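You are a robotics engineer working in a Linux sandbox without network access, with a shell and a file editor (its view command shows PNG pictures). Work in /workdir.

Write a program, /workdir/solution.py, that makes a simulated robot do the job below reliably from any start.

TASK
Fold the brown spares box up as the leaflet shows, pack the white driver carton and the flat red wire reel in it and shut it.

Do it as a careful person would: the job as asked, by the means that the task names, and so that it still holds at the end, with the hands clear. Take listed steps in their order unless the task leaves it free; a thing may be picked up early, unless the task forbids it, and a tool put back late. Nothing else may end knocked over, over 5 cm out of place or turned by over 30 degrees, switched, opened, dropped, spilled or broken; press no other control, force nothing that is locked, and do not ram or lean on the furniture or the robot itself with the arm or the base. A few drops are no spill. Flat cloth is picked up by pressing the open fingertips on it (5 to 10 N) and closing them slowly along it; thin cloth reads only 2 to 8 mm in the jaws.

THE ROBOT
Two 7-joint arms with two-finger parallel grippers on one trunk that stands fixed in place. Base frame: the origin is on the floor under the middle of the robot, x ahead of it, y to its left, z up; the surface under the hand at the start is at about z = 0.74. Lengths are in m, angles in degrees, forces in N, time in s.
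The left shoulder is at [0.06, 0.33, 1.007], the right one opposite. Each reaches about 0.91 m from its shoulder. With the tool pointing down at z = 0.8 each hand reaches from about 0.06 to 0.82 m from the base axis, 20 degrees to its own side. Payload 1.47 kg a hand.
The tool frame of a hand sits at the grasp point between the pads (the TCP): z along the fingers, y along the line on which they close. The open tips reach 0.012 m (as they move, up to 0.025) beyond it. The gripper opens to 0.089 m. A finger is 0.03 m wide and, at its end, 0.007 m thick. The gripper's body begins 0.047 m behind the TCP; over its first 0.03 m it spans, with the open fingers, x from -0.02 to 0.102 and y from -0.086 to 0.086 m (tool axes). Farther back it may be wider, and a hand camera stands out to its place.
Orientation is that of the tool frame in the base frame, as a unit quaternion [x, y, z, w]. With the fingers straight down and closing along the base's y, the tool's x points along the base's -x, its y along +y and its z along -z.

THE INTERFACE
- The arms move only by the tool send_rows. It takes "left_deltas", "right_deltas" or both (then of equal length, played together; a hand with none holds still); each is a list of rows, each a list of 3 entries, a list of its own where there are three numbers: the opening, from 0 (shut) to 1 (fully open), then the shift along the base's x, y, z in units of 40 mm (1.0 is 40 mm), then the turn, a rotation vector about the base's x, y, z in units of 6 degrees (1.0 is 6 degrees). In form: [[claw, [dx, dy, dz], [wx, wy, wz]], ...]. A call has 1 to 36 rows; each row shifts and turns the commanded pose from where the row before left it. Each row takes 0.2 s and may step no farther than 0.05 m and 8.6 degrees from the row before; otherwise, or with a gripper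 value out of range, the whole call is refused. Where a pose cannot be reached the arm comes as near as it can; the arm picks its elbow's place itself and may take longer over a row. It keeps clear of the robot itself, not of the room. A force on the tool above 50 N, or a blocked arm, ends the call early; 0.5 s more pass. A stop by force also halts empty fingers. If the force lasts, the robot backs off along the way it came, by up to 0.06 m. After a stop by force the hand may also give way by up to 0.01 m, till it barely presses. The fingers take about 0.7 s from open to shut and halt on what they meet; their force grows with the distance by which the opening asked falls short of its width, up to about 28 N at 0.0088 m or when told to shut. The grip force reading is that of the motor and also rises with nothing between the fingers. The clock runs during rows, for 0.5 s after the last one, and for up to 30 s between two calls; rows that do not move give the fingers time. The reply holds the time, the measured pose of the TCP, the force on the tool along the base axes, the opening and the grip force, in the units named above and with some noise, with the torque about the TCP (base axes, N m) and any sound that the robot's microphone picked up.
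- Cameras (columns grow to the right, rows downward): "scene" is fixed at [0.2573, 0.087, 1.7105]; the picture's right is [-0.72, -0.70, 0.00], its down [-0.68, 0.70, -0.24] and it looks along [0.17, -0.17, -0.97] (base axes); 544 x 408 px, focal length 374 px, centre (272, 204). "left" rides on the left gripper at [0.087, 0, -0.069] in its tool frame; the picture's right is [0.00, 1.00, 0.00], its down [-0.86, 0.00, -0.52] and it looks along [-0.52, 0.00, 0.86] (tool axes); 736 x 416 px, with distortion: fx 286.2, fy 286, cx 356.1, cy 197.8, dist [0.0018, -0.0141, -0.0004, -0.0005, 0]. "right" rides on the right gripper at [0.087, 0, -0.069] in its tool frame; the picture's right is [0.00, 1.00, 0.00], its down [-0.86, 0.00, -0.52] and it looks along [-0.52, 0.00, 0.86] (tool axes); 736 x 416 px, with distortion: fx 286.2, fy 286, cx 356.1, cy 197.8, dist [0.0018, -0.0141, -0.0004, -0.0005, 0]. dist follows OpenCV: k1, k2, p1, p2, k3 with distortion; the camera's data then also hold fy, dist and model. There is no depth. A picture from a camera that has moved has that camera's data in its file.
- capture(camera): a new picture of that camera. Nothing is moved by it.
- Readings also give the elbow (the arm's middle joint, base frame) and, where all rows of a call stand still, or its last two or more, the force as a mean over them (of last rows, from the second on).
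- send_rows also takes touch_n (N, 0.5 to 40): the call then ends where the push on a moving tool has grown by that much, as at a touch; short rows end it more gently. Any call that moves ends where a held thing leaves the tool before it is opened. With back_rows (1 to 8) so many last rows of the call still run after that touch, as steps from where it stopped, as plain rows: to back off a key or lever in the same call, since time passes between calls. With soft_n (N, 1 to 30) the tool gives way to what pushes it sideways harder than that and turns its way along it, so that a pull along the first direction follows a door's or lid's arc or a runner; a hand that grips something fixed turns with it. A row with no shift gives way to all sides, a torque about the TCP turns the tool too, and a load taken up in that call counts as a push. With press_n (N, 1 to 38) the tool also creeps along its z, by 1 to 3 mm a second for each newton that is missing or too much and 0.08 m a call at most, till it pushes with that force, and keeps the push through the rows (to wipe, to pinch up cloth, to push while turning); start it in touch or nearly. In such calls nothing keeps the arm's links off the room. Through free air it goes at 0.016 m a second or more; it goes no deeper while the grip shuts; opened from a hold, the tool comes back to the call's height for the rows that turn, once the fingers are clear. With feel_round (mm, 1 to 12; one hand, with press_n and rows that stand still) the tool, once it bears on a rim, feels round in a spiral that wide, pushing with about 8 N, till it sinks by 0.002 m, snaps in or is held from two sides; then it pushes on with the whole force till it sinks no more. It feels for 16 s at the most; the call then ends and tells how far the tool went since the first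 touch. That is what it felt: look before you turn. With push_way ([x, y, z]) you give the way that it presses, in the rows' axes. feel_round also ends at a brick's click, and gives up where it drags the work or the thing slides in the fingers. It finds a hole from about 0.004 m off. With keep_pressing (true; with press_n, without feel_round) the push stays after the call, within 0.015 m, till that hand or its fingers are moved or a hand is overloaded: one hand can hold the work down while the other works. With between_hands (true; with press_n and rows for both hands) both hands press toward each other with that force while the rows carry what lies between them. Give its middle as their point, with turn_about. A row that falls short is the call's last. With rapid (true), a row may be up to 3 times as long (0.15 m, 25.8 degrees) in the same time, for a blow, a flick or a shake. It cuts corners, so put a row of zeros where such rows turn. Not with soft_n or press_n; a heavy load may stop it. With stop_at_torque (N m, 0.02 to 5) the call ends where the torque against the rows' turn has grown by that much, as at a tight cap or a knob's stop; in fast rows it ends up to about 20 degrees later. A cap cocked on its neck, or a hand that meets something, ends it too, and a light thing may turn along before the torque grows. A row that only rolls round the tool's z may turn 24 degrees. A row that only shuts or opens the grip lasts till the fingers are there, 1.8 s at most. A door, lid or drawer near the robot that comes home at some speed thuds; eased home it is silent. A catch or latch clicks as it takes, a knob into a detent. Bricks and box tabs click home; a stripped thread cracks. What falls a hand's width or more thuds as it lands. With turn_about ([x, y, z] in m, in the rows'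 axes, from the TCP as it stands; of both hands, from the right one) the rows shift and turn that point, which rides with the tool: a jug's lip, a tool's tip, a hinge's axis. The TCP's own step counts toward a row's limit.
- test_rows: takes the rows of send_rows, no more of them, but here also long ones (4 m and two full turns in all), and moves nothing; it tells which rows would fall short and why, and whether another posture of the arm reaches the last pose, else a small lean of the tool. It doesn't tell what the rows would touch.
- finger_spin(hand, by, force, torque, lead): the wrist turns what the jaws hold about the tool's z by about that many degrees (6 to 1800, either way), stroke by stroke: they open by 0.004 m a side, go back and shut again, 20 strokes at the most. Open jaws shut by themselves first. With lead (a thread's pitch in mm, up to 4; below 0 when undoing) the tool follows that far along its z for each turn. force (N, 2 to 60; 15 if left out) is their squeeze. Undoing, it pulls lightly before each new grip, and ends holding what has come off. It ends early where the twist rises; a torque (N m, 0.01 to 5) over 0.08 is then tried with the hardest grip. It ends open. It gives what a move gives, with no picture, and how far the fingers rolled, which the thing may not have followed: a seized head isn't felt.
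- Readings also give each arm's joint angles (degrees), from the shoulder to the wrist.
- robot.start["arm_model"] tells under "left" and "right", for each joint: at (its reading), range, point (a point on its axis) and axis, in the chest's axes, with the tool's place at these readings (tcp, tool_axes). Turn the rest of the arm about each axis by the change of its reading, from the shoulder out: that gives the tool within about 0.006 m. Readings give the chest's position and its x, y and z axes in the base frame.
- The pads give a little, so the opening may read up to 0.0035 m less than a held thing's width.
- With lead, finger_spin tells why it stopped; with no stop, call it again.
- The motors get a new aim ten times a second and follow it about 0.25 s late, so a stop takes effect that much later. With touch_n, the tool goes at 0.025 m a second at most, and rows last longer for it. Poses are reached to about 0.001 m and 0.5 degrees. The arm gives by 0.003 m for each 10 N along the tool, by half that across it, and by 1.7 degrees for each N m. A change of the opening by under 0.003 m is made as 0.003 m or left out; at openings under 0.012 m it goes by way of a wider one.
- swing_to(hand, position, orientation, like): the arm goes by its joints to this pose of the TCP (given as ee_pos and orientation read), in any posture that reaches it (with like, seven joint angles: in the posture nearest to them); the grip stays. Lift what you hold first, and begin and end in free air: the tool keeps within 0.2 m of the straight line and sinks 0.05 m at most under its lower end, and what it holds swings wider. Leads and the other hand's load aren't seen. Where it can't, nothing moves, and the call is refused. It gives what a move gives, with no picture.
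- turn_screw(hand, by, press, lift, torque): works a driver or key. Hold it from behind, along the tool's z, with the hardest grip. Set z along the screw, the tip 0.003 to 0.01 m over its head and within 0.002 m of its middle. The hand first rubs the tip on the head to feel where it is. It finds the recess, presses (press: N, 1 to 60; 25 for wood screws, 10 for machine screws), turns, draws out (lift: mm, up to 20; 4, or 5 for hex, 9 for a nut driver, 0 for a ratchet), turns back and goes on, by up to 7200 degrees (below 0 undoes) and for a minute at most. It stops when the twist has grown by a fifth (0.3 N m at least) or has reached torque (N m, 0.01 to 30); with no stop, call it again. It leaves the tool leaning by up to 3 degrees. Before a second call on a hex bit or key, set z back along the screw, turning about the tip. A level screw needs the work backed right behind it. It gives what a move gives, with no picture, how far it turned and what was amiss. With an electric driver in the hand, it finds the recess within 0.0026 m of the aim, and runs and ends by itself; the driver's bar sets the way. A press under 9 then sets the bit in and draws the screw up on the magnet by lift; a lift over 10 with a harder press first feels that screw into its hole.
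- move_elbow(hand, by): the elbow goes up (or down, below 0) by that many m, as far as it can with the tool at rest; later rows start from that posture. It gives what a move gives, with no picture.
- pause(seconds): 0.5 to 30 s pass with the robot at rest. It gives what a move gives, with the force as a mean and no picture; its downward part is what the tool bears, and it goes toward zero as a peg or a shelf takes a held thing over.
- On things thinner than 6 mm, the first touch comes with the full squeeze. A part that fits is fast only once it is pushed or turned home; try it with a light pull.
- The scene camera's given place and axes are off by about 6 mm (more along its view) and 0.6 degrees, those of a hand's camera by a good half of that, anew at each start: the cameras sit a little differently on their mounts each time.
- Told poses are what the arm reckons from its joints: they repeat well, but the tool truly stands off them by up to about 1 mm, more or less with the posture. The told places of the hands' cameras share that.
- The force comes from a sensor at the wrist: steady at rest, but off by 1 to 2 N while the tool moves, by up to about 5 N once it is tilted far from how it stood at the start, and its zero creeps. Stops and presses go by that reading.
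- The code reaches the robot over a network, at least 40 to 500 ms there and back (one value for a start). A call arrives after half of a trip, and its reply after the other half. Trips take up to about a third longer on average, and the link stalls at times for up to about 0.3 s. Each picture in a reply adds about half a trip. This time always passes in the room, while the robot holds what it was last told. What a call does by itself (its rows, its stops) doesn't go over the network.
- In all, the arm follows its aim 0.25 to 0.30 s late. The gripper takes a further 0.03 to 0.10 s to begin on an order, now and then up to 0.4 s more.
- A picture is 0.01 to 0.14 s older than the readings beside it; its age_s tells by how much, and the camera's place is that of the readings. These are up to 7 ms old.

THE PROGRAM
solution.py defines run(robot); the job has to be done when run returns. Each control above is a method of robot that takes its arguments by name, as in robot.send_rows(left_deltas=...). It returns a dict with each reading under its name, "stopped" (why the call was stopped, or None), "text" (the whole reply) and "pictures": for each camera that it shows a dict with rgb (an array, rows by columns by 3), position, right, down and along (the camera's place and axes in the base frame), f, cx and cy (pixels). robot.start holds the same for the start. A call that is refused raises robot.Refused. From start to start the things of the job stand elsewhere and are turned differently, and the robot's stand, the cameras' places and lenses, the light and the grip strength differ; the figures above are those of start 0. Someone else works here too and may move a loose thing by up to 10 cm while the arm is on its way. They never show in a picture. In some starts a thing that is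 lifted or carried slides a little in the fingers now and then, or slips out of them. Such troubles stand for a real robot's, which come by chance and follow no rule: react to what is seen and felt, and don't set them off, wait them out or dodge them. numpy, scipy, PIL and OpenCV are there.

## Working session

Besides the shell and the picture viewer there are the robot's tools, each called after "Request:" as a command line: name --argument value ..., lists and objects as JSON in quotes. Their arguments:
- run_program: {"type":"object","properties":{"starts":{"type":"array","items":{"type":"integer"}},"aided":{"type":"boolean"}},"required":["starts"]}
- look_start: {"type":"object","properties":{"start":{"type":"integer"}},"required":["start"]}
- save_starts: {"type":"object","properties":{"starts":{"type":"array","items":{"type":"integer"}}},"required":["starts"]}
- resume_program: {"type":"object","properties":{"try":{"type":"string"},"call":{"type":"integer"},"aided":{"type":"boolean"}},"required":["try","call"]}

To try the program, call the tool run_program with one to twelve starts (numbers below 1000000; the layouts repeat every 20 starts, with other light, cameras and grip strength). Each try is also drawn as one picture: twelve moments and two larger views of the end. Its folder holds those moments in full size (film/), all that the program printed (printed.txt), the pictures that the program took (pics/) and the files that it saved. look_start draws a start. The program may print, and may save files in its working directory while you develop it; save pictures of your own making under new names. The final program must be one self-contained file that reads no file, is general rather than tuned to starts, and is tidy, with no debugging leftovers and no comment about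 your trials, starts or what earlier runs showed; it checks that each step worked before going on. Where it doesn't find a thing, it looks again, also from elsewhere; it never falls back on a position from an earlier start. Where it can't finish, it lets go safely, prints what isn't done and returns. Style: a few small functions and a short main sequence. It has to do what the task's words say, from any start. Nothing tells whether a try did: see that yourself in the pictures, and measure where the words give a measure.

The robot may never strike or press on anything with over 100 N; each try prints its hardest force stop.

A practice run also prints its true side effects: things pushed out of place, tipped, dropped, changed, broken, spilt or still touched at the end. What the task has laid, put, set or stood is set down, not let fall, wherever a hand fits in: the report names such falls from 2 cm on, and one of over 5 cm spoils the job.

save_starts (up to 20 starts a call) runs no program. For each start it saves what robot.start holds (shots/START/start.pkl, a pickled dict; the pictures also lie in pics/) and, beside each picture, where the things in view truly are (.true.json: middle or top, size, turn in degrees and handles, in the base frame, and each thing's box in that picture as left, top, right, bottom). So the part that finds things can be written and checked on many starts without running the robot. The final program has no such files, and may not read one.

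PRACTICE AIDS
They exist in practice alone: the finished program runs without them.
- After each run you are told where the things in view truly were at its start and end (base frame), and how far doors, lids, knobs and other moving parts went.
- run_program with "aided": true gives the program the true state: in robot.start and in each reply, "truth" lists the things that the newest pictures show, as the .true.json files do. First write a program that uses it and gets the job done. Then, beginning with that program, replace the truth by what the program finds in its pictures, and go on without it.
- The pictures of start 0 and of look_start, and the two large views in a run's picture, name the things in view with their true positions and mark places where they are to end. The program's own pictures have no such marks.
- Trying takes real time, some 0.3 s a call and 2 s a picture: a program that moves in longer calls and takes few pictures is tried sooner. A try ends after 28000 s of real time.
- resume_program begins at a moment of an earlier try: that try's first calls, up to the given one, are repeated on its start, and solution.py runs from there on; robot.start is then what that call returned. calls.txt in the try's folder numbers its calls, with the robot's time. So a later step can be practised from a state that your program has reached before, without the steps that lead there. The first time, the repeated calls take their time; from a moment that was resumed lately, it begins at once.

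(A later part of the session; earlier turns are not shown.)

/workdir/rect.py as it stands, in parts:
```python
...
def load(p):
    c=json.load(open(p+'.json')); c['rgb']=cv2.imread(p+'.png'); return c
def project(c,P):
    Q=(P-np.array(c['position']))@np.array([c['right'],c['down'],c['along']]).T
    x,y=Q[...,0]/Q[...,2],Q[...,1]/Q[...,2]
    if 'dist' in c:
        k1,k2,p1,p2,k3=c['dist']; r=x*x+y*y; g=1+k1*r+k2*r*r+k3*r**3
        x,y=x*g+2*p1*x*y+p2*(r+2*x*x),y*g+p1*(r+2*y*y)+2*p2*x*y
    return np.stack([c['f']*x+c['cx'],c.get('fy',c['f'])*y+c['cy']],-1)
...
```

View /workdir/tmp/m.png

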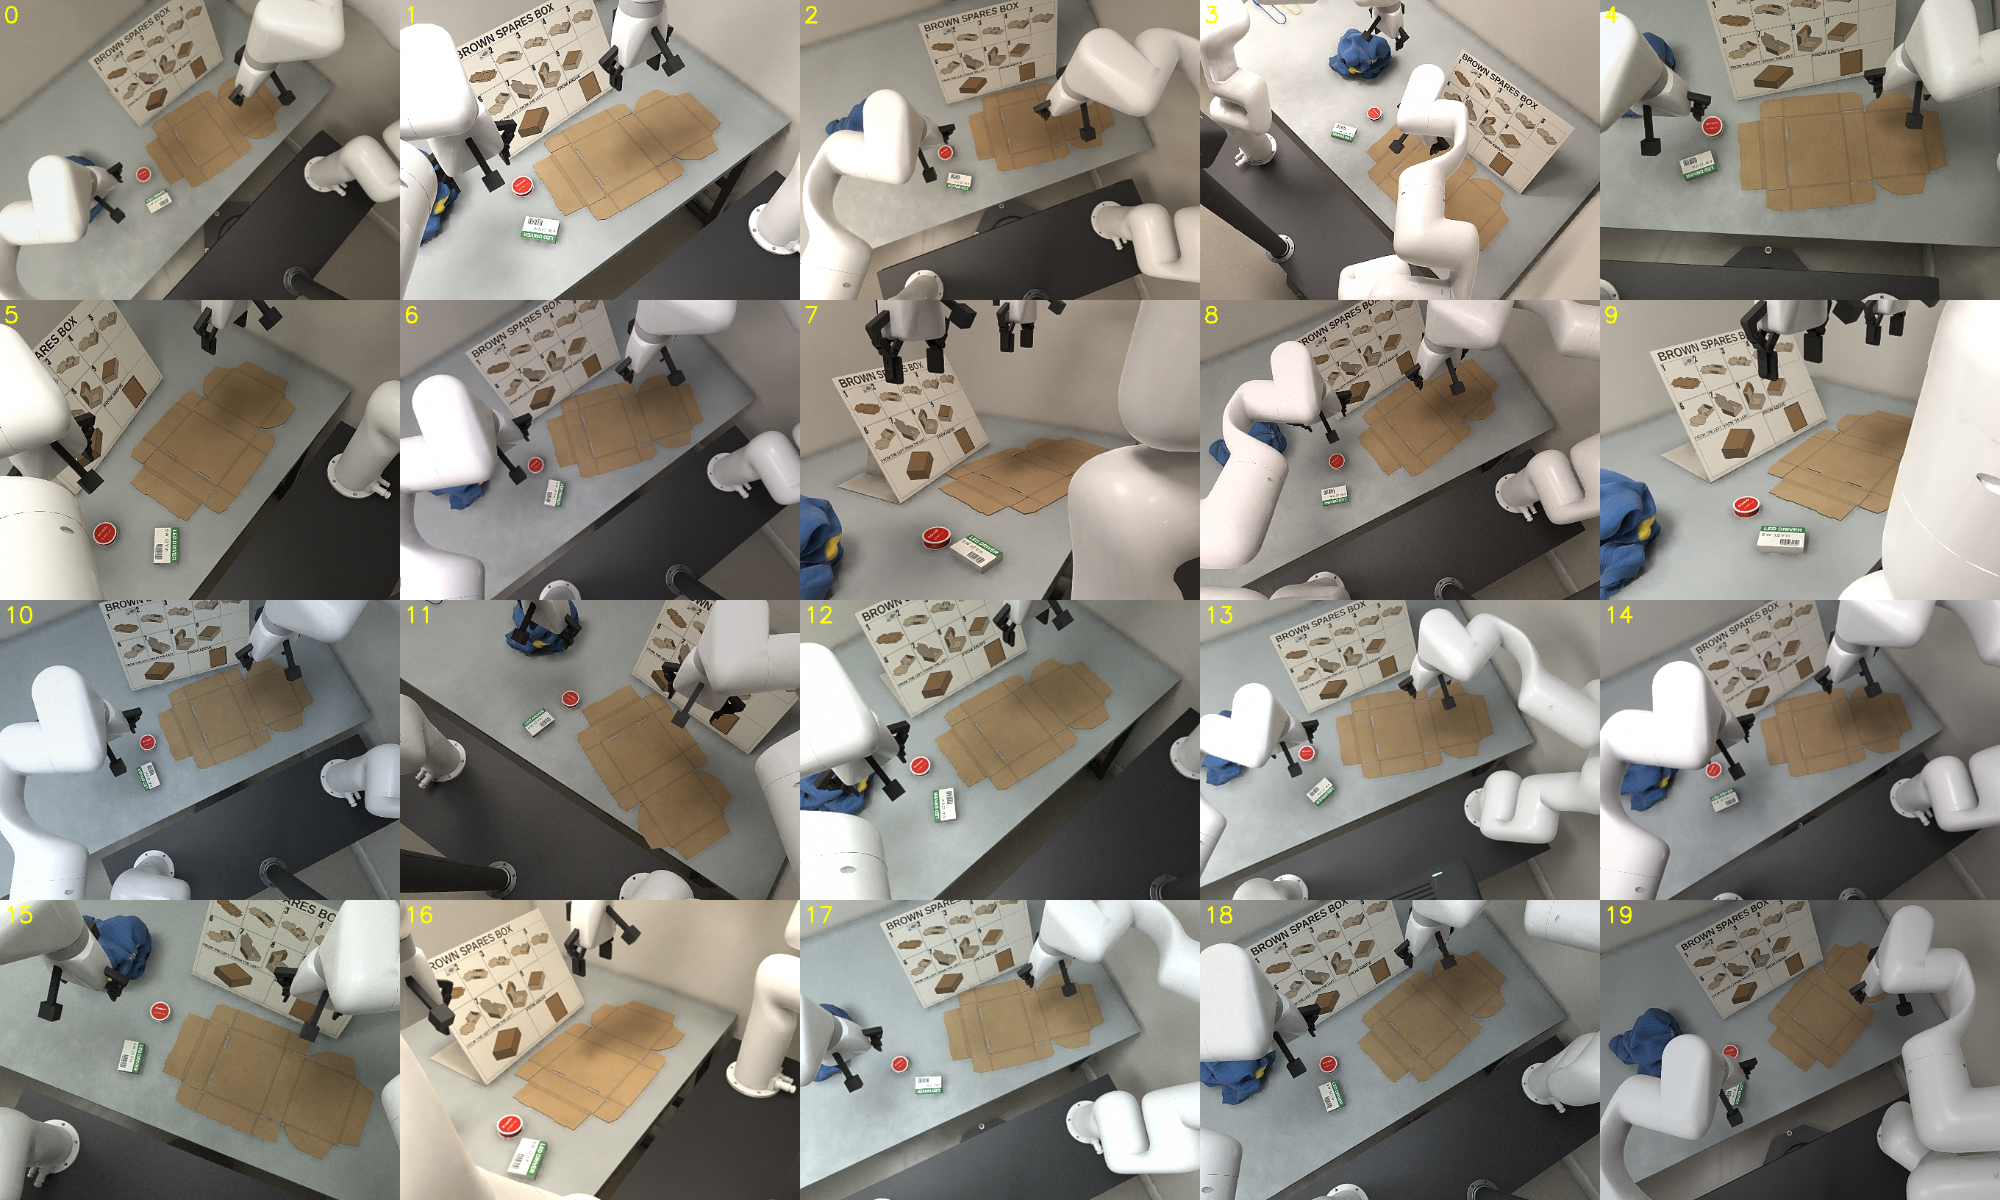

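```bash
cd /workdir; cat > tmp/col.py <<'E'
import pickle,cv2,numpy as np,json,glob
from rect import project
def truth(s):
    T={}
    for f in glob.glob(f'shots/{s}/pics/*.true.json'):
        for x in json.load(open(f))['things']: T[x['name']]=x
    return T
if __name__=='__main__':
  ims=[]
  for s in range(20):
    S=pickle.load(open(f'shots/{s}/start.pkl','rb')); T=truth(s); b=T['brown spares box']; a=np.radians(b['yaw']-180)
    o=f'{s:2d}'
    for cam in ('left','right'):
        c=S['pictures'][cam]; im=cv2.GaussianBlur(c['rgb'],(0,0),1).astype(float)+4
        def samp(uv):
            uv=np.array(uv)/1000
            P=np.c_[b['centre'][0]+uv[:,0]*np.cos(a)-uv[:,1]*np.sin(a),b['centre'][1]+uv[:,0]*np.sin(a)+uv[:,1]*np.cos(a),0*uv[:,0]+.743]
            m=project(c,P).round().astype(int); ok=(m[:,0]>0)&(m[:,0]<736)&(m[:,1]>0)&(m[:,1]<416)
            if ok.sum()<5: return ' '*17
            p=im[m[ok,1],m[ok,0]]; return ' %5.2f %5.2f %4d'%(np.median(np.log(p[:,0]/p[:,1])),np.median(np.log(p[:,1]/p[:,2])),np.median(p[:,1]))
        o+=' |'+samp([(u,v) for u in range(-80,81,20) for v in range(-250,180,20)])+' t'+samp([(u,v) for u in range(-140,141,20) for v in (160,180,200) if abs(u)>100 or v==200])
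    print(o)
    if s%2==0: ims+= [cv2.resize(S['pictures'][k]['rgb'][:,:,::-1],(490,277)) for k in ('left','right')]
  cv2.imwrite('tmp/m.png',np.vstack([np.hstack(ims[i:i+4]) for i in range(0,20,4)]))
E
PYTHONPATH=. python3 tmp/col.py
```

```text
Traceback (most recent call last):
  File "/workdir/tmp/col.py", line 1, in <module>
    import pickle,cv2,numpy as np,json,glob
ModuleNotFoundError: No module named 'cv2'
```

View /workdir/tmp/m.png

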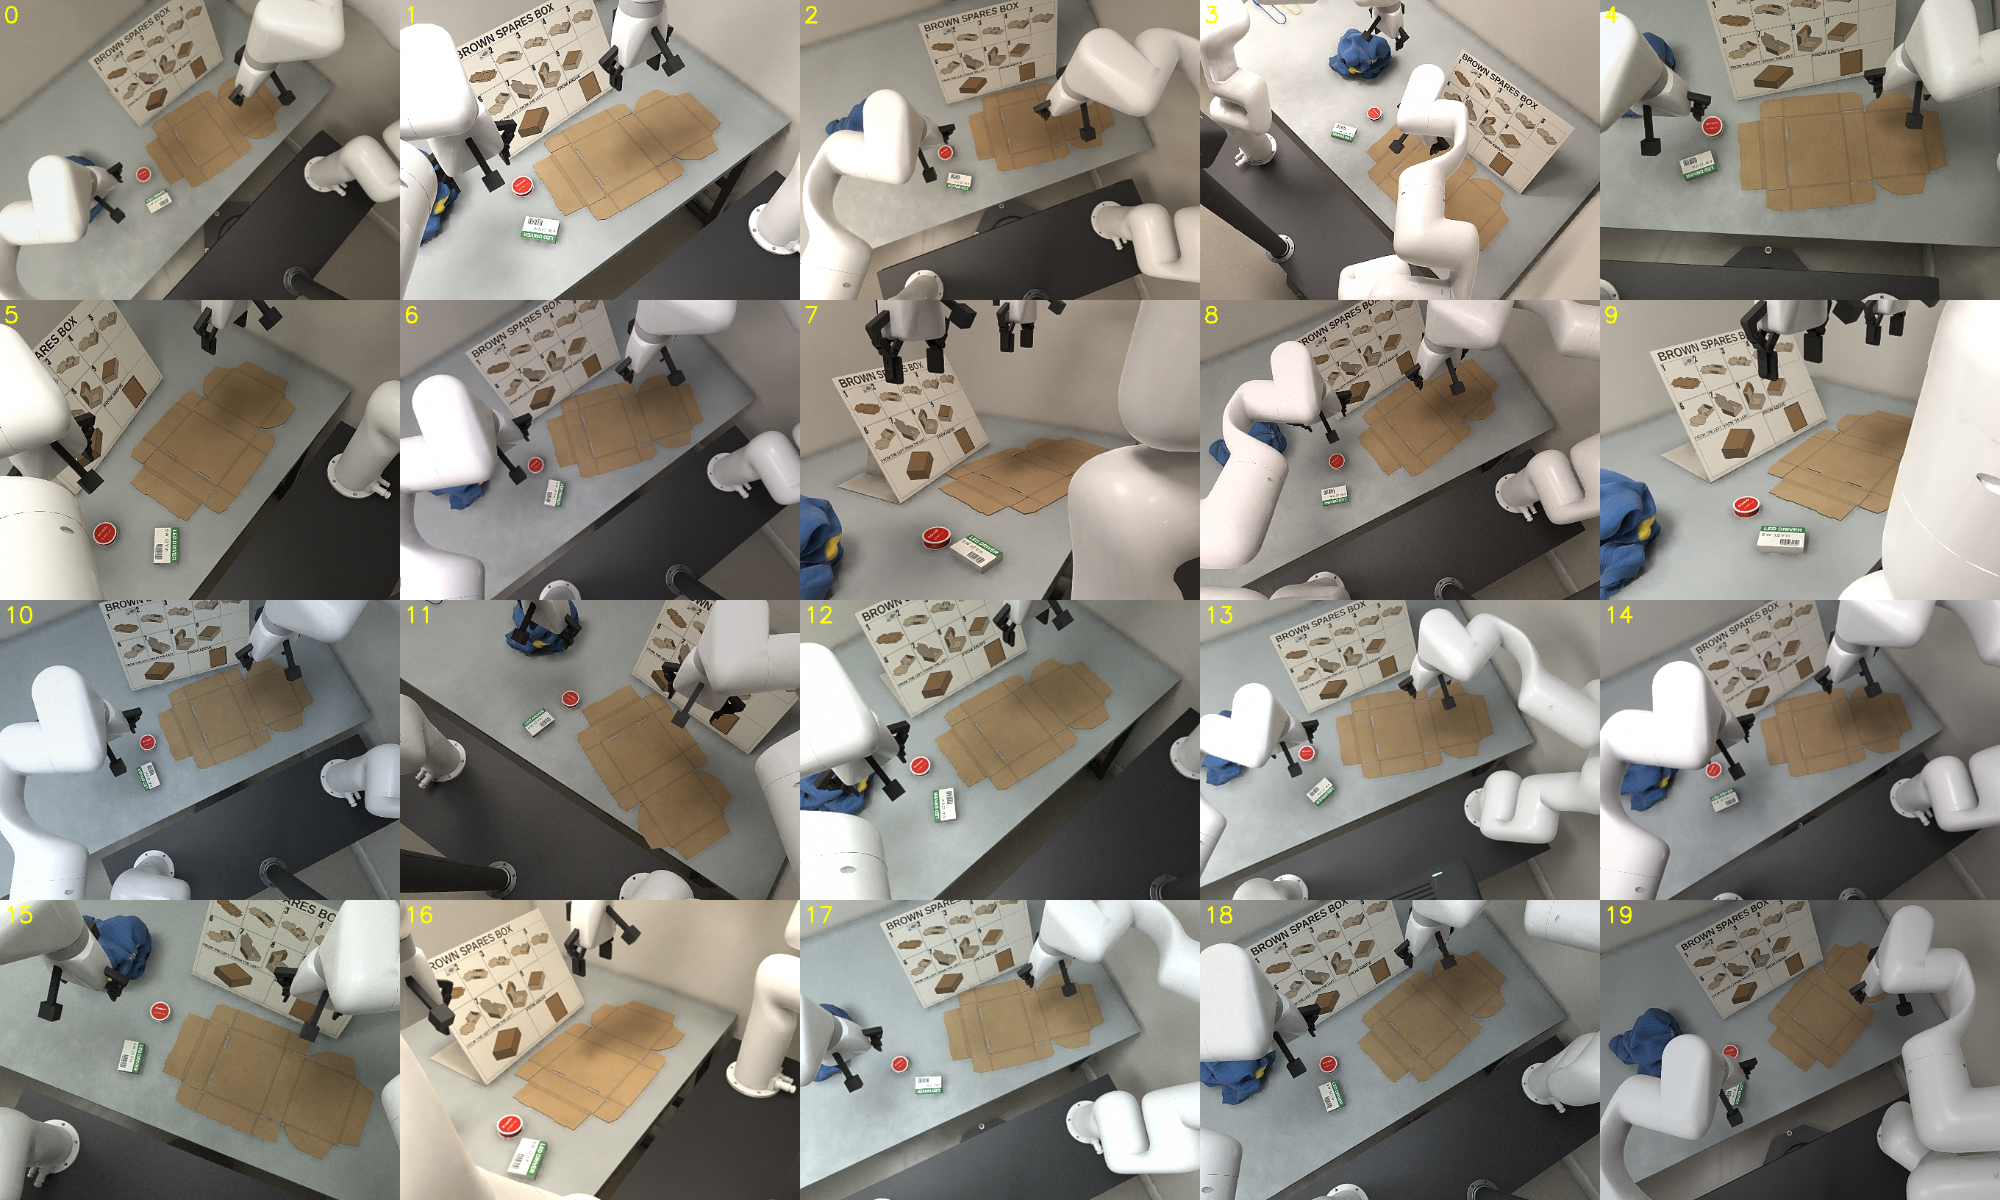

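```bash
cd /workdir; echo $PYTHONPATH; PYTHONPATH=$PYTHONPATH:. python3 tmp/col.py
```

```text
 0 |  0.24  0.35  117 t  0.03  0.07  149 |  0.23  0.37  133 t  0.03  0.08  174
 1 |  0.16  0.30  133 t -0.04  0.02  181 |  0.15  0.28  150 t -0.05 -0.00  209
 2 |  0.13  0.30  140 t -0.07  0.02  199 |  0.25  0.34  123 t  0.05  0.05  185
 3 |  0.03  0.06  149 t  0.01  0.05  182 |  0.18  0.33  138 t -0.01  0.04  182
 4 |  0.19  0.36  125 t -0.02  0.07  167 |  0.18  0.35  136 t -0.02  0.06  192
 5 |  0.19  0.31  125 t  0.01  0.04  156 |  0.20  0.31  124 t  0.03  0.06  176
 6 |  0.15  0.29  133 t -0.04  0.01  163 |  0.12  0.27  126 t -0.07 -0.01  163
 7 |  0.16  0.30  129 t -0.04  0.02  173 |  0.15  0.25  131 t -0.05 -0.03  190
 8 |  0.15  0.31  147 t -0.04  0.03  179 |  0.18  0.31  136 t -0.02  0.03  181
 9 |  0.19  0.31  120 t -0.02  0.02  168 |  0.21  0.36  154 t  0.02  0.07  217
10 |  0.09  0.23  150 t -0.10 -0.04  196 |  0.13  0.22  160 t -0.06 -0.04  208
11 |  0.22  0.35  129 t  0.02  0.06  175 |  0.17  0.31  147 t -0.03  0.02  195
12 |  0.27  0.37  105 t  0.06  0.08  146 |  0.17  0.32  130 t -0.03  0.03  182
13 |  0.16  0.28  127 t -0.04  0.01  169 |  0.14  0.27  135 t -0.05 -0.01  189
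14 |  0.16  0.27  135 t -0.03 -0.01  172 |  0.15  0.25  142 t -0.05 -0.02  187
15 |  0.36  0.44  111 t  0.15  0.15  150 |  0.22  0.36  125 t  0.01  0.07  174
16 |  0.21  0.36  132 t  0.01  0.07  167 |  0.22  0.36  144 t  0.02  0.08  196
17 |  0.18  0.34  144 t -0.01  0.06  181 |  0.18  0.33  147 t -0.01  0.04  196
18 |  0.17  0.28  116 t -0.04  0.00  157 |  0.14  0.27  129 t -0.06 -0.01  204
19 |  0.21  0.31  114 t -0.01  0.03  154 |  0.17  0.27  126 t -0.03 -0.01  169
```

View /workdir/tmp/m.png

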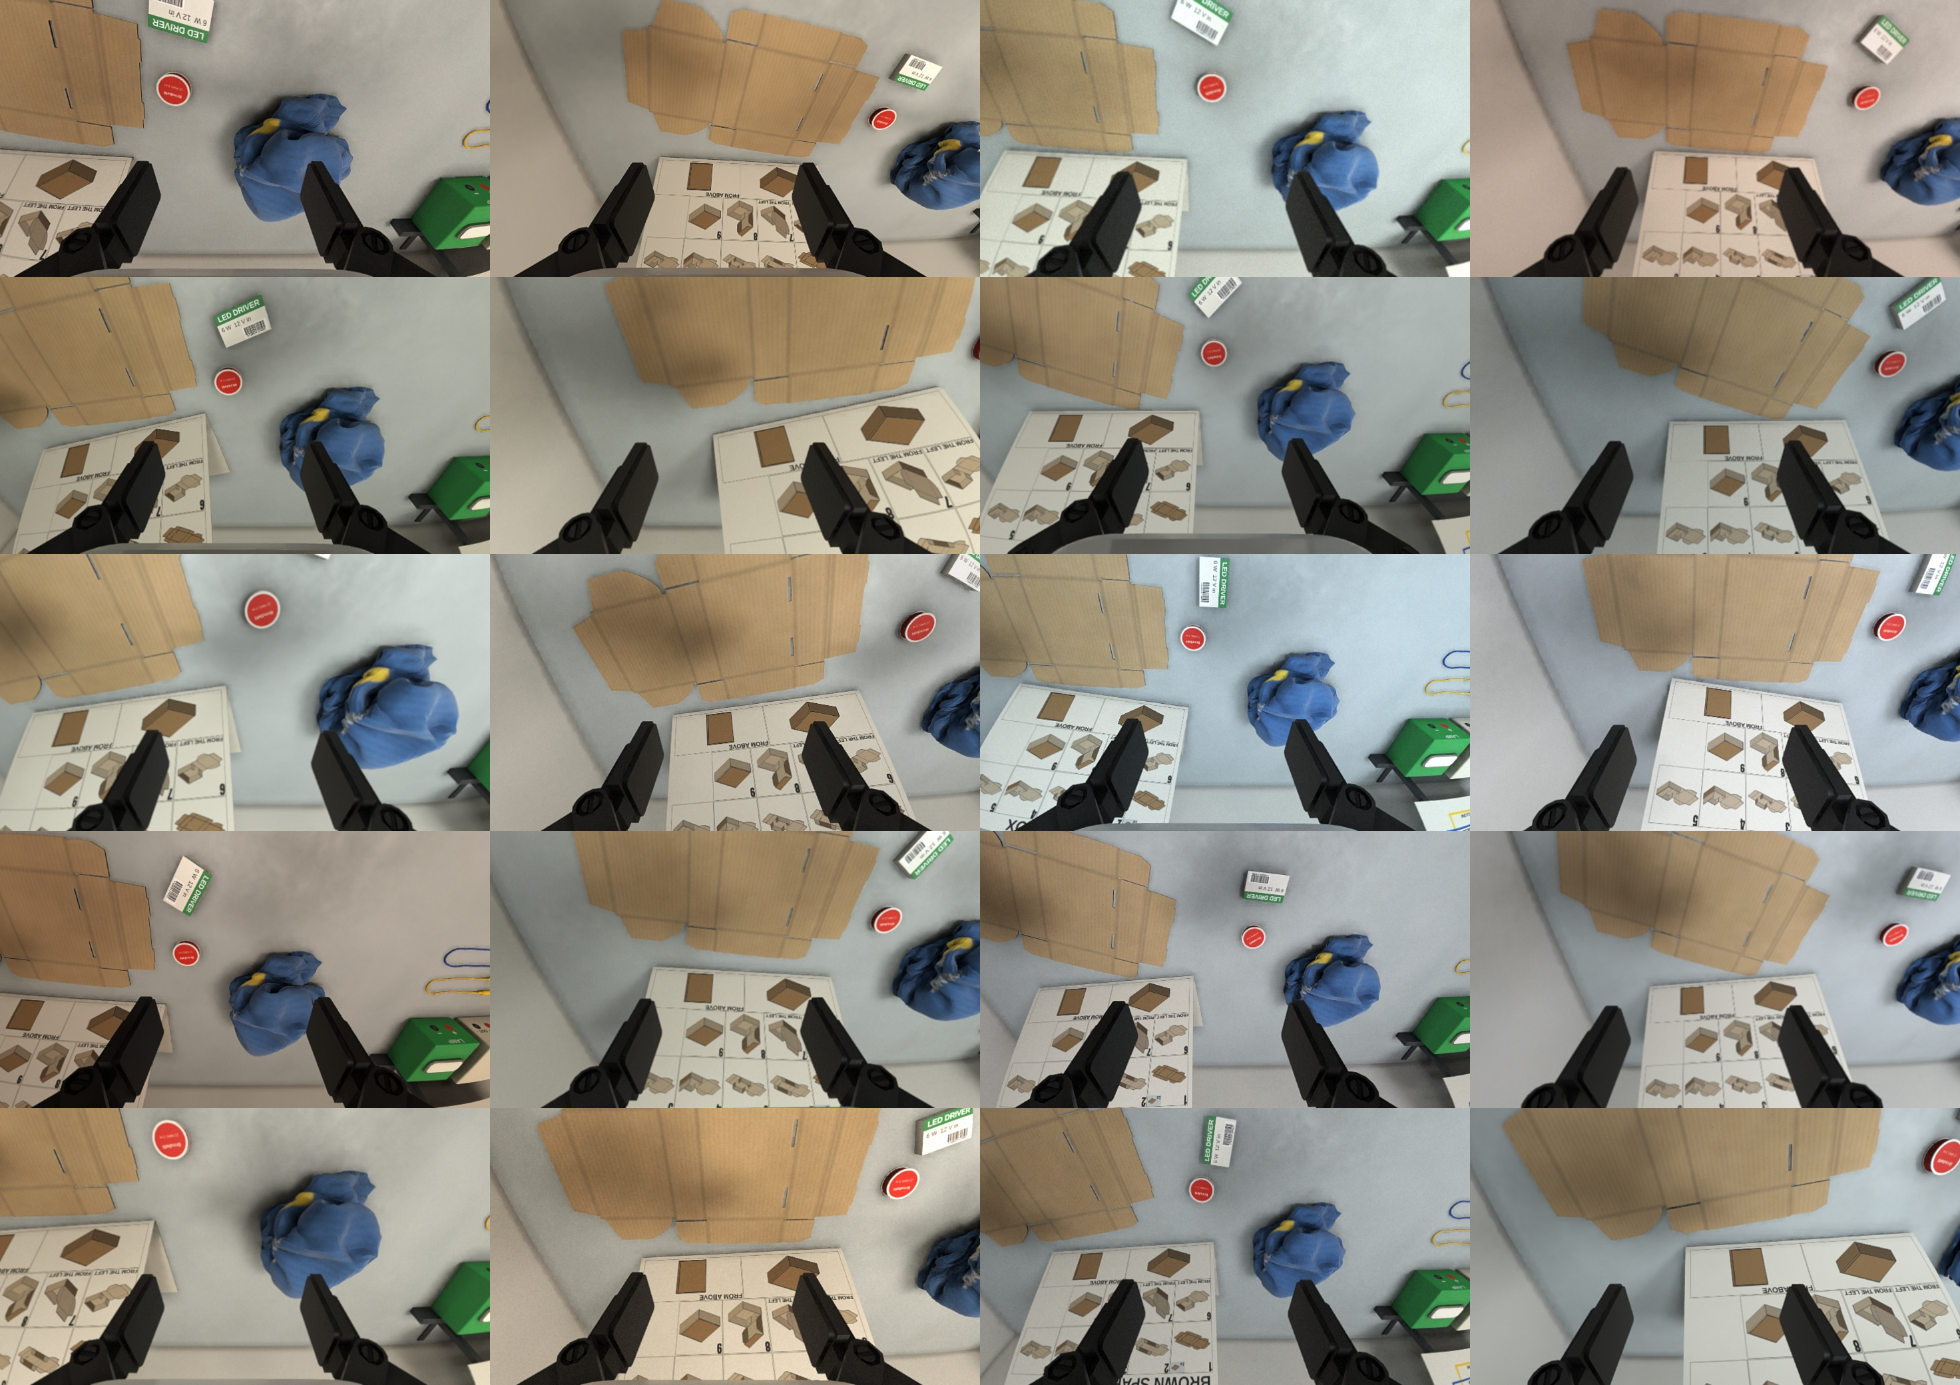

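```bash
cd /workdir; cat > tmp/it.py <<'E'
import pickle,cv2,numpy as np
from rect import project
from tmp.col import truth
ims=[]
for s in (4,10,12,18):
    S=pickle.load(open(f'shots/{s}/start.pkl','rb')); T=truth(s); c=S['pictures']['left']
    for n in ('white driver carton','flat red wire reel'):
        b=T[n]; a=np.radians(b['yaw']); U,V=np.meshgrid(np.arange(-50,50,.25),np.arange(40,-40,-.25))
        P=np.stack([b['centre'][0]+(U*np.cos(a)-V*np.sin(a))/1000,b['centre'][1]+(U*np.sin(a)+V*np.cos(a))/1000,0*U+.756],-1)
        m=project(c,P).astype(np.float32)-.5; im=cv2.remap(c['rgb'][:,:,::-1].copy(),m[...,0],m[...,1],cv2.INTER_CUBIC)
        im[::40,::4]=255,0,0; im[::4,::40]=255,0,0; ims.append(im)
cv2.imwrite('tmp/m.png',np.vstack([np.hstack(ims[i:i+4]) for i in range(0,8,4)]))
E
python3 tmp/it.py
```

```text
(no output)
```

View /workdir/tmp/m.png

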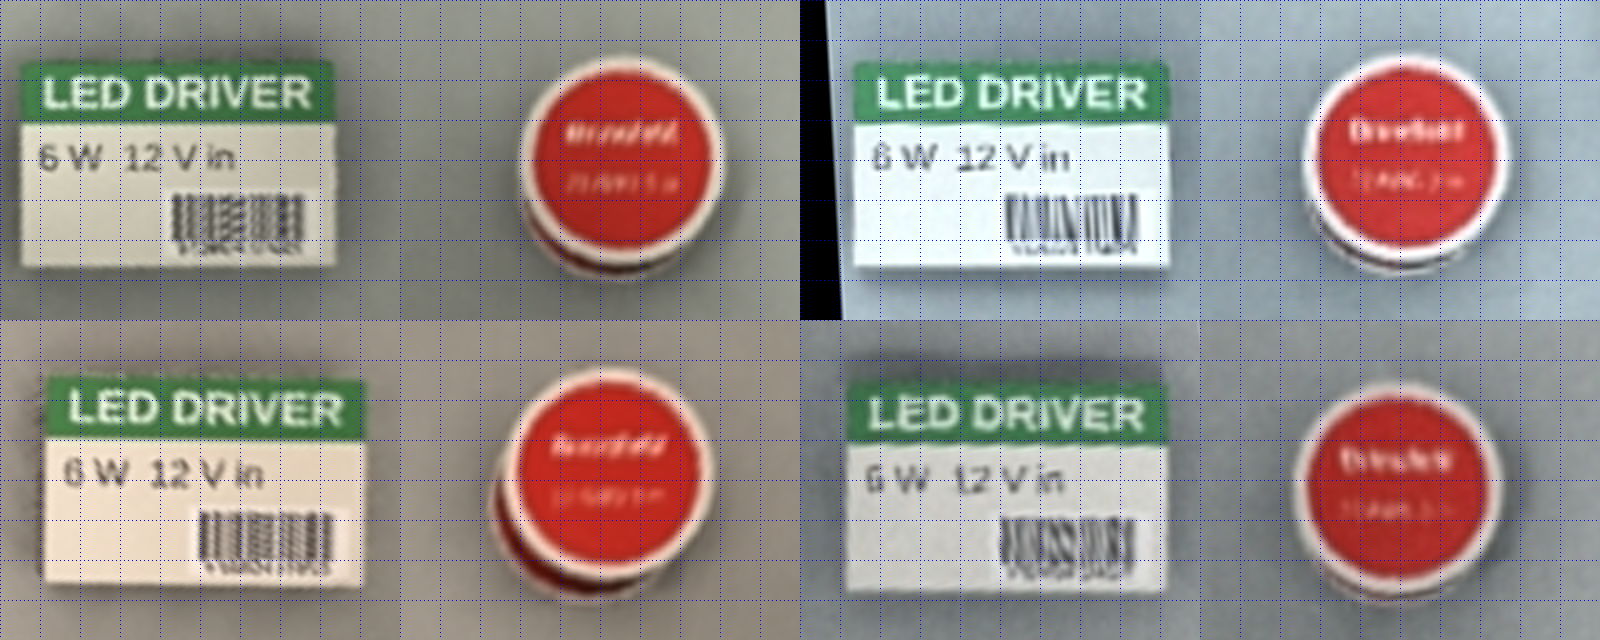

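```bash
cd /workdir; cat runs/*/printed.txt | grep -o 'STOP .*' | cut -c1-110 | sed 's/[0-9.]\+/N/g' | sort | uniq -c | sort -rn | head -12; cat runs/*/printed.txt | grep -o '<<.*' | sed 's/[0-9.]\+/N/g' | cut -c1-260| sort | uniq -c | sort -rn | head; head -5 runs/034_start0/calls.txt | cut -c1-300; ls runs/034_start0 runs/034_start0/pics | head -40; python3 -c "
import pickle;S=pickle.load(open('shots/3/start.pkl','rb'));print(S['text'][:1500]);print({k:v for k,v in S['pictures']['left'].items() if k!='rgb'})"
```

```text
     11 STOP stopped in row N (right hand): the force on the tool changed by as much as was asked; the 
      6 STOP stopped in row N (left hand): the force on the tool changed by as much as was asked; the c
      5 STOP stopped in row N (right hand): the force on the tool passed its limit at N N (the reading
      5 STOP N (left hand): the force on the tool changed by as much as w
      4 STOP stopped in row N (right hand): the force on the tool changed by as much as was asked; the
      4 STOP stopped in row N (left hand): the force on the tool changed by as much as was asked; the 
      2 STOP N (right hand): the force on the tool passed its limit at N
      2 STOP N (right hand): the arm was blocked (forearm on something ou
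      2 STOP N (right hand): the arm was blocked (forearm on something o
      2 STOP N (left hand): the held thing left the tool; the commanded p
      1 STOP stopped in row N (right hand): the held thing left the tool; the commanded pose is now the
      1 STOP stopped in row N (right hand): the force on the tool passed its limit at N N (the readin
      5 <<right hand out of reach, approached as far as the arm can: row N (row N: the arm would meet the robot's body; short by N m and N degrees)
      2 <<right hand out of reach, approached as far as the arm can: row N (row N: the arm would meet the other arm; short by N m and N degrees)
      2 <<left hand out of reach, approached as far as the arm can: row N (row N: the arm is stretched; short by N m and N degrees)
      2 <<left hand out of reach, approached as far as the arm can: row N (row N: joint N, N at its end (N is at the shoulder); short by N m and N degrees)
      1 <<left hand out of reach, approached as far as the arm can: row N (row N: the arm would meet the other arm; short by N m and N degrees)
      1 <<heard: click, click
1 3.6 s swing_to
2 8.3 s swing_to
3 10.1 s send_rows
4 11.6 s send_rows
5 14.2 s send_rows
runs/034_start0:
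calls.txt
film
film.png
pics
printed.txt
solution.py

runs/034_start0/pics:
331_scene.json
331_scene.png
332_scene.json
332_scene.png
334_scene.json
334_scene.png
336_scene.json
336_scene.png
337_left.json
337_left.png
339_scene.json
339_scene.png
341_scene.json
341_scene.png
343_scene.json
343_scene.png
345_scene.json
345_scene.png
347_scene.json
347_scene.png
349_scene.json
349_scene.png
351_scene.json
351_scene.png
353_scene.json
353_scene.png
354_left.json
354_left.png
355_right.json
355_right.png
time_s: 0.0
left_ee_pos: [0.5941, 0.218, 0.9799]
left_orientation: [-0.002, 1.0, 0.001, 0.0]
left_ft_force: [0.0, 0.0, 0.0]
left_ft_torque: [0.0, 0.0, 0.0]
left_opening: 0.0889
left_gripper_force: 0.0
left_joint angles: [-25.6, 18.6, 43.6, 96.7, -13.6, 70.1, -158.7]
left_elbow: [0.1919, 0.3528, 1.2731]
right_ee_pos: [0.363, -0.1473, 1.0821]
right_orientation: [0.0, 1.0, 0.0, 0.0]
right_ft_force: [0.0, 0.0, 0.0]
right_ft_torque: [0.0, 0.0, 0.0]
right_opening: 0.0889
right_gripper_force: 0.0
right_joint angles: [59.4, -26.4, -21.8, 121.2, -9.6, 83.7, -139.3]
right_elbow: [0.033, -0.4151, 1.2908]
chest position: [-0.0002, -0.0001, 1.007]
chest axes: [[1.0, 0.0004, 0.0], [-0.0004, 1.0, 0.0], [0.0, 0.0, 1.0]]
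{'position': array([0.5061, 0.2167, 1.0495]), 'right': array([-0.0018,  1.    ,  0.0014]), 'down': array([8.559e-01, 8.000e-04, 5.171e-01]), 'along': array([ 0.5171,  0.0022, -0.8559]), 'f': 286.2, 'cx': 356.1, 'cy': 197.8, 'fy': 286.0, 'dist': array([ 0.0018, -0.0141, -0.0004, -0.0005,  0.    ]), 'model': 'radial', 'age_s': 0.041}
```

```bash
cd /workdir; for r in 026 027 028 029 030 031 033 034; do echo "== $r"; grep -v -e '^#LOG' -e '^ *$' -e SEE runs/${r}_start0/printed.txt | sed 's/ q\[[^]]*\]//' | cut -c1-150 | tail -34; done | head -150
```

```text
== 026
[3.6] swing | l tip[  0.2  66.1 140.4] F[0.  0.4 0.3] g88.7
[8.3] swing | r tip[-169.9  -20.   132.2] F[-0.7  0.1  0. ] g88.7
[16.9] hold | l tip[-0.1 40.3  2.9] F[-4.8  7.6 29.6] g0.0
[24.2] bite | r tip[-160.   -11.7    0.4] F[-12.   -0.8   5.2] g0.0
[28.1] lift | r tip[-140.9  -13.3   41.7] F[-9.7 -4.1  4.7] g0.0
[37.9] folded | r tip[-75.  -10.5  33.2] F[-1.9 -0.6  3. ] g0.0
[41.0] push | r tip[-71.8 -10.5  30.3] F[-3.6 -0.7  5.3] g0.0
[66.2] free | r tip[-137.1  -10.6  100.4] F[-0.2  0.1 -0.2] g0.0
[75.9] pinch | r tip[-91.5 -11.   14.2] F[-0.1 -0.  -0.3] g2.7
[94.0] hold | l tip[-19.   43.1   2.6] F[-7.   8.1 29.4] g0.0
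[101.5] bite | r tip[160.9 -22.8   5.4] F[11.5 -1.2 -0.6] g0.0
[105.2] lift | r tip[138.7 -22.   44.2] F[ 7. -2.  4.] g0.0
[116.7] folded | r tip[ 76.6 -20.1  34.2] F[ 3.3 -1.   1.7] g0.0
[119.7] push | r tip[ 73.4 -19.8  30.8] F[ 4.9 -1.6  4.8] g0.0
[144.8] free | r tip[133.1 -20.9  98.1] F[-0.1  0.  -0.3] g0.0
[154.1] ear | r tip[ 64.1 -42.2  13.7] F[-0.6 -0.1 -0.1] g0.0
[158.2] free | r tip[  65.9 -104.   104.5] F[-0.2  0.1 -0.1] g0.0
[171.8] ear | r tip[-64.1 -42.2  14.2] F[ 0.4 -0.1 -0.1] g0.0
[175.9] free | r tip[ -65.9 -104.   103.3] F[-0.2 -0.3 -0.1] g0.0
[187.6] hold | r tip[  0.6 -20.3   3.8] F[-8.  -3.1 26.1] g0.0
[196.8] ear | l tip[65.6 41.8 13.6] F[-0.6  0.4  0.3] g0.0
[200.8] free | l tip[ 66.1 104.8 103.8] F[-0.2 -0.1  0.3] g0.0
[205.8] nudge | l tip[121.1  55.4  99.6] F[-0.3  0.1  0.1] g0.0
[215.0] ear | l tip[-63.8  42.4  14. ] F[0.4 0.2 0.1] g0.0
[219.1] free | l tip[-65.5 103.9 104.3] F[-0.2 -0.1  0.3] g0.0
[223.3] nudge | l tip[-120.1   55.   100.5] F[ 0.1 -0.5  0.6] g0.0
[231.8] bite | l tip[  0.5 207.7  -0.3] F[-1.1 10.4  4.7] g0.0
[236.1] lift | l tip[  1.  187.   45.4] F[-1.8  7.3  4.6] g0.0
[245.6] folded | l tip[  0.5 126.8  38.4] F[0.5 2.4 1.7] g0.0
[249.5] free | l tip[ -0.4 179.6 100.9] F[-0.3 -0.1  0.4] g0.0
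[257.6] pinch | l tip[  0.2 132.5  25.6] F[ 0.7 -2.4  0.5] g2.7
[260.8] raised | l tip[ 0.2 96.2 74.3] F[-1.3  4.7  2.6] g2.7
== 027
[272.8] 130,48 | l tip[  0.9 107.9  58.8] F[-0.3  1.2  1.2] g48.3
[276.0] 100,48 | l tip[ 0.4 77.7 58.3] F[0.2 1.8 1.3] g48.3
[278.9] 79.5,48 | l tip[ 0.4 57.6 59.1] F[-0.2  2.7  3.1] g49.0
[282.1] 79,47 | l tip[ 0.3 54.9 55.5] F[-0.9  2.2  4.5] g48.3
[284.8] 78.5,45 | l tip[ 0.5 53.8 51.8] F[-3.8  5.3 10.6] g50.3
[287.1] 78.5,38 | l tip[ 0.6 53.4 47.9] F[-6.   6.8 18. ] g52.0
[290.1] 78.5,26 | l tip[ 1.6 55.3 27.2] F[-0.1  3.1  5. ] g48.3 STOP 5 (left hand): the held thing left the tool; the commanded p
[292.5] 78.5,12 | l tip[ 2.5 53.9 21.5] F[-2.2  7.5 13.4] g50.7
[295.4] g30 | l tip[ 2.1 63.9 16. ] F[2.6 3.2 4.2] g32.0
[298.1] g18 | l tip[ 2.  68.2 15.9] F[3.  1.3 3.3] g23.1
[301.0] g10 | l tip[ 2.1 69.3 16.4] F[ 4.6 -4.1  0.9] g21.1
[303.2] shut | l tip[ 2.  69.5 16.4] F[ 4.  -2.7  1.5] g20.7
== 028
[298.6] a | l tip[ 0.6 66.6 13.9] F[2.2 3.2 6.7] g26.5
[301.2] shut | l tip[ 0.5 68.3 13.5] F[1.2 4.8 9.3] g22.8
25.7
[303.8] roll | l tip[ 0.6 70.7 14.1] F[1.2 4.6 9.1] g18.0
[306.4] roll | l tip[ 0.7 72.1 14.1] F[3.5 0.7 7.1] g15.0
[308.9] push | l tip[ 0.6 72.1 14.1] F[ 2.7 -1.7  8. ] g15.3
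[312.2] back | l tip[ 0.5 72.9 13.2] F[0.7 3.2 8.6] g13.6
== 029
[319.0] pinch | l tip[-1.7 75.2 16.3] F[-2.9  1.7  0.2] g9.2 <<heard: click, click
[336.4] bite | r tip[   0.7 -329.6    0.9] F[ 0.3 -7.9 -0.3] g0.0
[340.0] lift | r tip[   0.9 -322.7   39.6] F[ -0.2 -15.    2. ] g0.0
[347.5] folded | r tip[   6.5 -270.4   46. ] F[-2.9  3.8 24.5] g0.0
[351.3] free | r tip[   0.9 -319.6  101.7] F[-0.  -0.1 -0.3] g0.0
[358.8] pinch | r tip[   0.4 -274.7   18.4] F[ 0.4 -0.3  1.7] g3.1
[361.1] up30 | r tip[  -0.5 -248.   117.1] F[ 0.2 -2.4  0.6] g3.1
[364.1] up60 | r tip[  -0.3 -175.7  189.3] F[-0.2 -2.1  1.4] g2.7
[366.9] up90 | r tip[ -0.4 -75.9 216.5] F[-0.9 -0.6  2.2] g2.7
[372.3] down | r tip[   0.3 -274.5   18.6] F[-0.1 -1.4  0.8] g2.7
[387.5] hold | l tip[   1.  -166.9    2.3] F[-8.9 12.5 27.5] g0.0
== 030
[403.2] bite | r tip[-148.6 -222.4    0.3] F[-10.   -0.1   5.9] g0.0
[406.7] lift | r tip[-130.6 -223.1   35.3] F[-7.3 -3.2  2.5] g0.0
[415.6] folded | r tip[ -68.4 -222.1   17.8] F[-1.7 -0.4  2.3] g0.0
[420.1] free | r tip[-132.  -221.9  101.6] F[-0.1  0.2 -0.5] g0.0
[433.9] bite | r tip[ 151.5 -222.7    4.1] F[10.4 -0.3 -0.9] g0.0
[437.4] lift | r tip[ 130.6 -223.    40.6] F[ 5.6 -0.4  2.6] g0.0
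[446.6] folded | r tip[  69.7 -221.6   17.2] F[2.3 0.6 1.5] g0.0
[451.1] free | r tip[ 132.3 -221.5  101. ] F[ 0.  -0.  -0.4] g0.0
== 031
[465.7] pinch | r tip[   0.9 -273.5   17.9] F[0.8 2.3 1.3] g3.1
[474.6] pinch | l tip[ 0.5 73.1 23.5] F[-0.8 -0.3 -0.3] g9.5
[479.1] up | r tip[  1.  -78.5 216.2] F[ 0.5 -1.3  4.3] g2.7 <<right hand out of reach, approached as far as the arm can: row 15 (row 15: the arm woul
[481.2] back | r tip[  0.9 -78.4 216.1] F[ 0.8 -1.6  4.2] g2.7 <<right hand out of reach, approached as far as the arm can: row 1 (row 1: the arm woul
{'name': 'white driver carton', 'centre': [0.403, 0.142, 0.748], 'size': [0.08, 0.052, 0.016], 'yaw': -105.0, 'tilt': 0, 'foot_top_z': [0.74, 0.756]}
[501.3] grip | l tip[-27.3 197.9   2.9] F[-0.4 -0.3  0.2] g51.3
[509.2] down | l tip[-34.3   0.4   5.8] F[-0.9  0.  -0.2] g51.3 STOP 7 (left hand): the force on the tool changed by as much as w
{'name': 'flat red wire reel', 'centre': [0.558, 0.105, 0.748], 'size': [0.052, 0.052, 0.016], 'yaw': -103.0, 'tilt': 0, 'foot_top_z': [0.74, 0.756]}
[520.2] grip | l tip[126.8 161.3   3.2] F[-0.6  0.2 -0.2] g51.7
[527.5] down | l tip[42.   0.1  6.3] F[-0.8 -0.1 -0.1] g51.7 STOP 6 (left hand): the force on the tool changed by as much as w
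== 033
[539.5] stop | l tip[ 0.4 91.  28.2] F[-0.9  0.9 -0.4] g0.0
[547.4] 90 | r tip[  -0.6 -104.3  170.1] F[ 0.4 -0.3 -0.6] g59.8
[550.6] a75 135 | r tip[  0.3 -70.4 171.8] F[ 0.3 -0.5 -0.4] g59.8
[553.6] a72 110 | r tip[  0.1 -72.2 145.3] F[ 0.3 -1.1 -0. ] g59.8
[556.6] a72 80 | r tip[ -0.5 -81.  117.4] F[ 0.4 -1.   0.5] g59.8
[559.5] a70 55 | r tip[  0.4 -87.   92.7] F[ 0.1 -1.1  1.2] g59.8
[562.1] a55 55 | r tip[ -0.2 -72.3  86.1] F[ 0.4 -1.9  0.7] g59.8
[564.5] a45 55 | r tip[ -0.2 -63.5  80.2] F[ 0.4 -1.8  0.7] g60.5
[566.9] a35 55 | r tip[ -0.3 -56.9  72.4] F[ 1.2 -1.6  1.2] g60.5
[569.1] a25 55 | r tip[ -0.3 -52.2  64.4] F[-0.2 -2.4  2. ] g60.5
== 034
[572.1] out | l tip[  0.3 130.   89.5] F[-0.8  0.  -0.8] g0.0
[577.5] tuck | l tip[ 0.1 76.4 62.6] F[-0.3  2.8 -0.4] g0.0
[580.8] a20 | l tip[-0.1 77.9 62.6] F[-1.1  2.5 -0.5] g0.0 | r tip[  1.  -51.   61.6] F[-1.6 -1.6  7.4] g61.2 q[10,6,8,142,63,37,-35]
[583.2] a15 | l tip[ 0.2 79.6 62.7] F[-0.7  2.2 -0.5] g0.0 | r tip[  0.9 -51.3  55.9] F[-0.7 -1.5  4.8] g60.9 q[10,7,8,142,64,36,-36]
[589.3] a5 | r tip[  1.4 -51.1  46.7] F[1.  0.6 3.8] g61.2
[591.7] a0 | r tip[  1.1 -51.1  41.9] F[-0.3 -0.7  4.2] g61.2
[593.7] a-2 | r tip[  1.1 -51.   40.7] F[1.  0.1 4. ] g61.2
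[595.6]  | r tip[  0.6 -72.7  81.2] F[ 0.4  0.3 -0.8] g59.8 STOP 3 (right hand): the held thing left the tool; the commanded 
```

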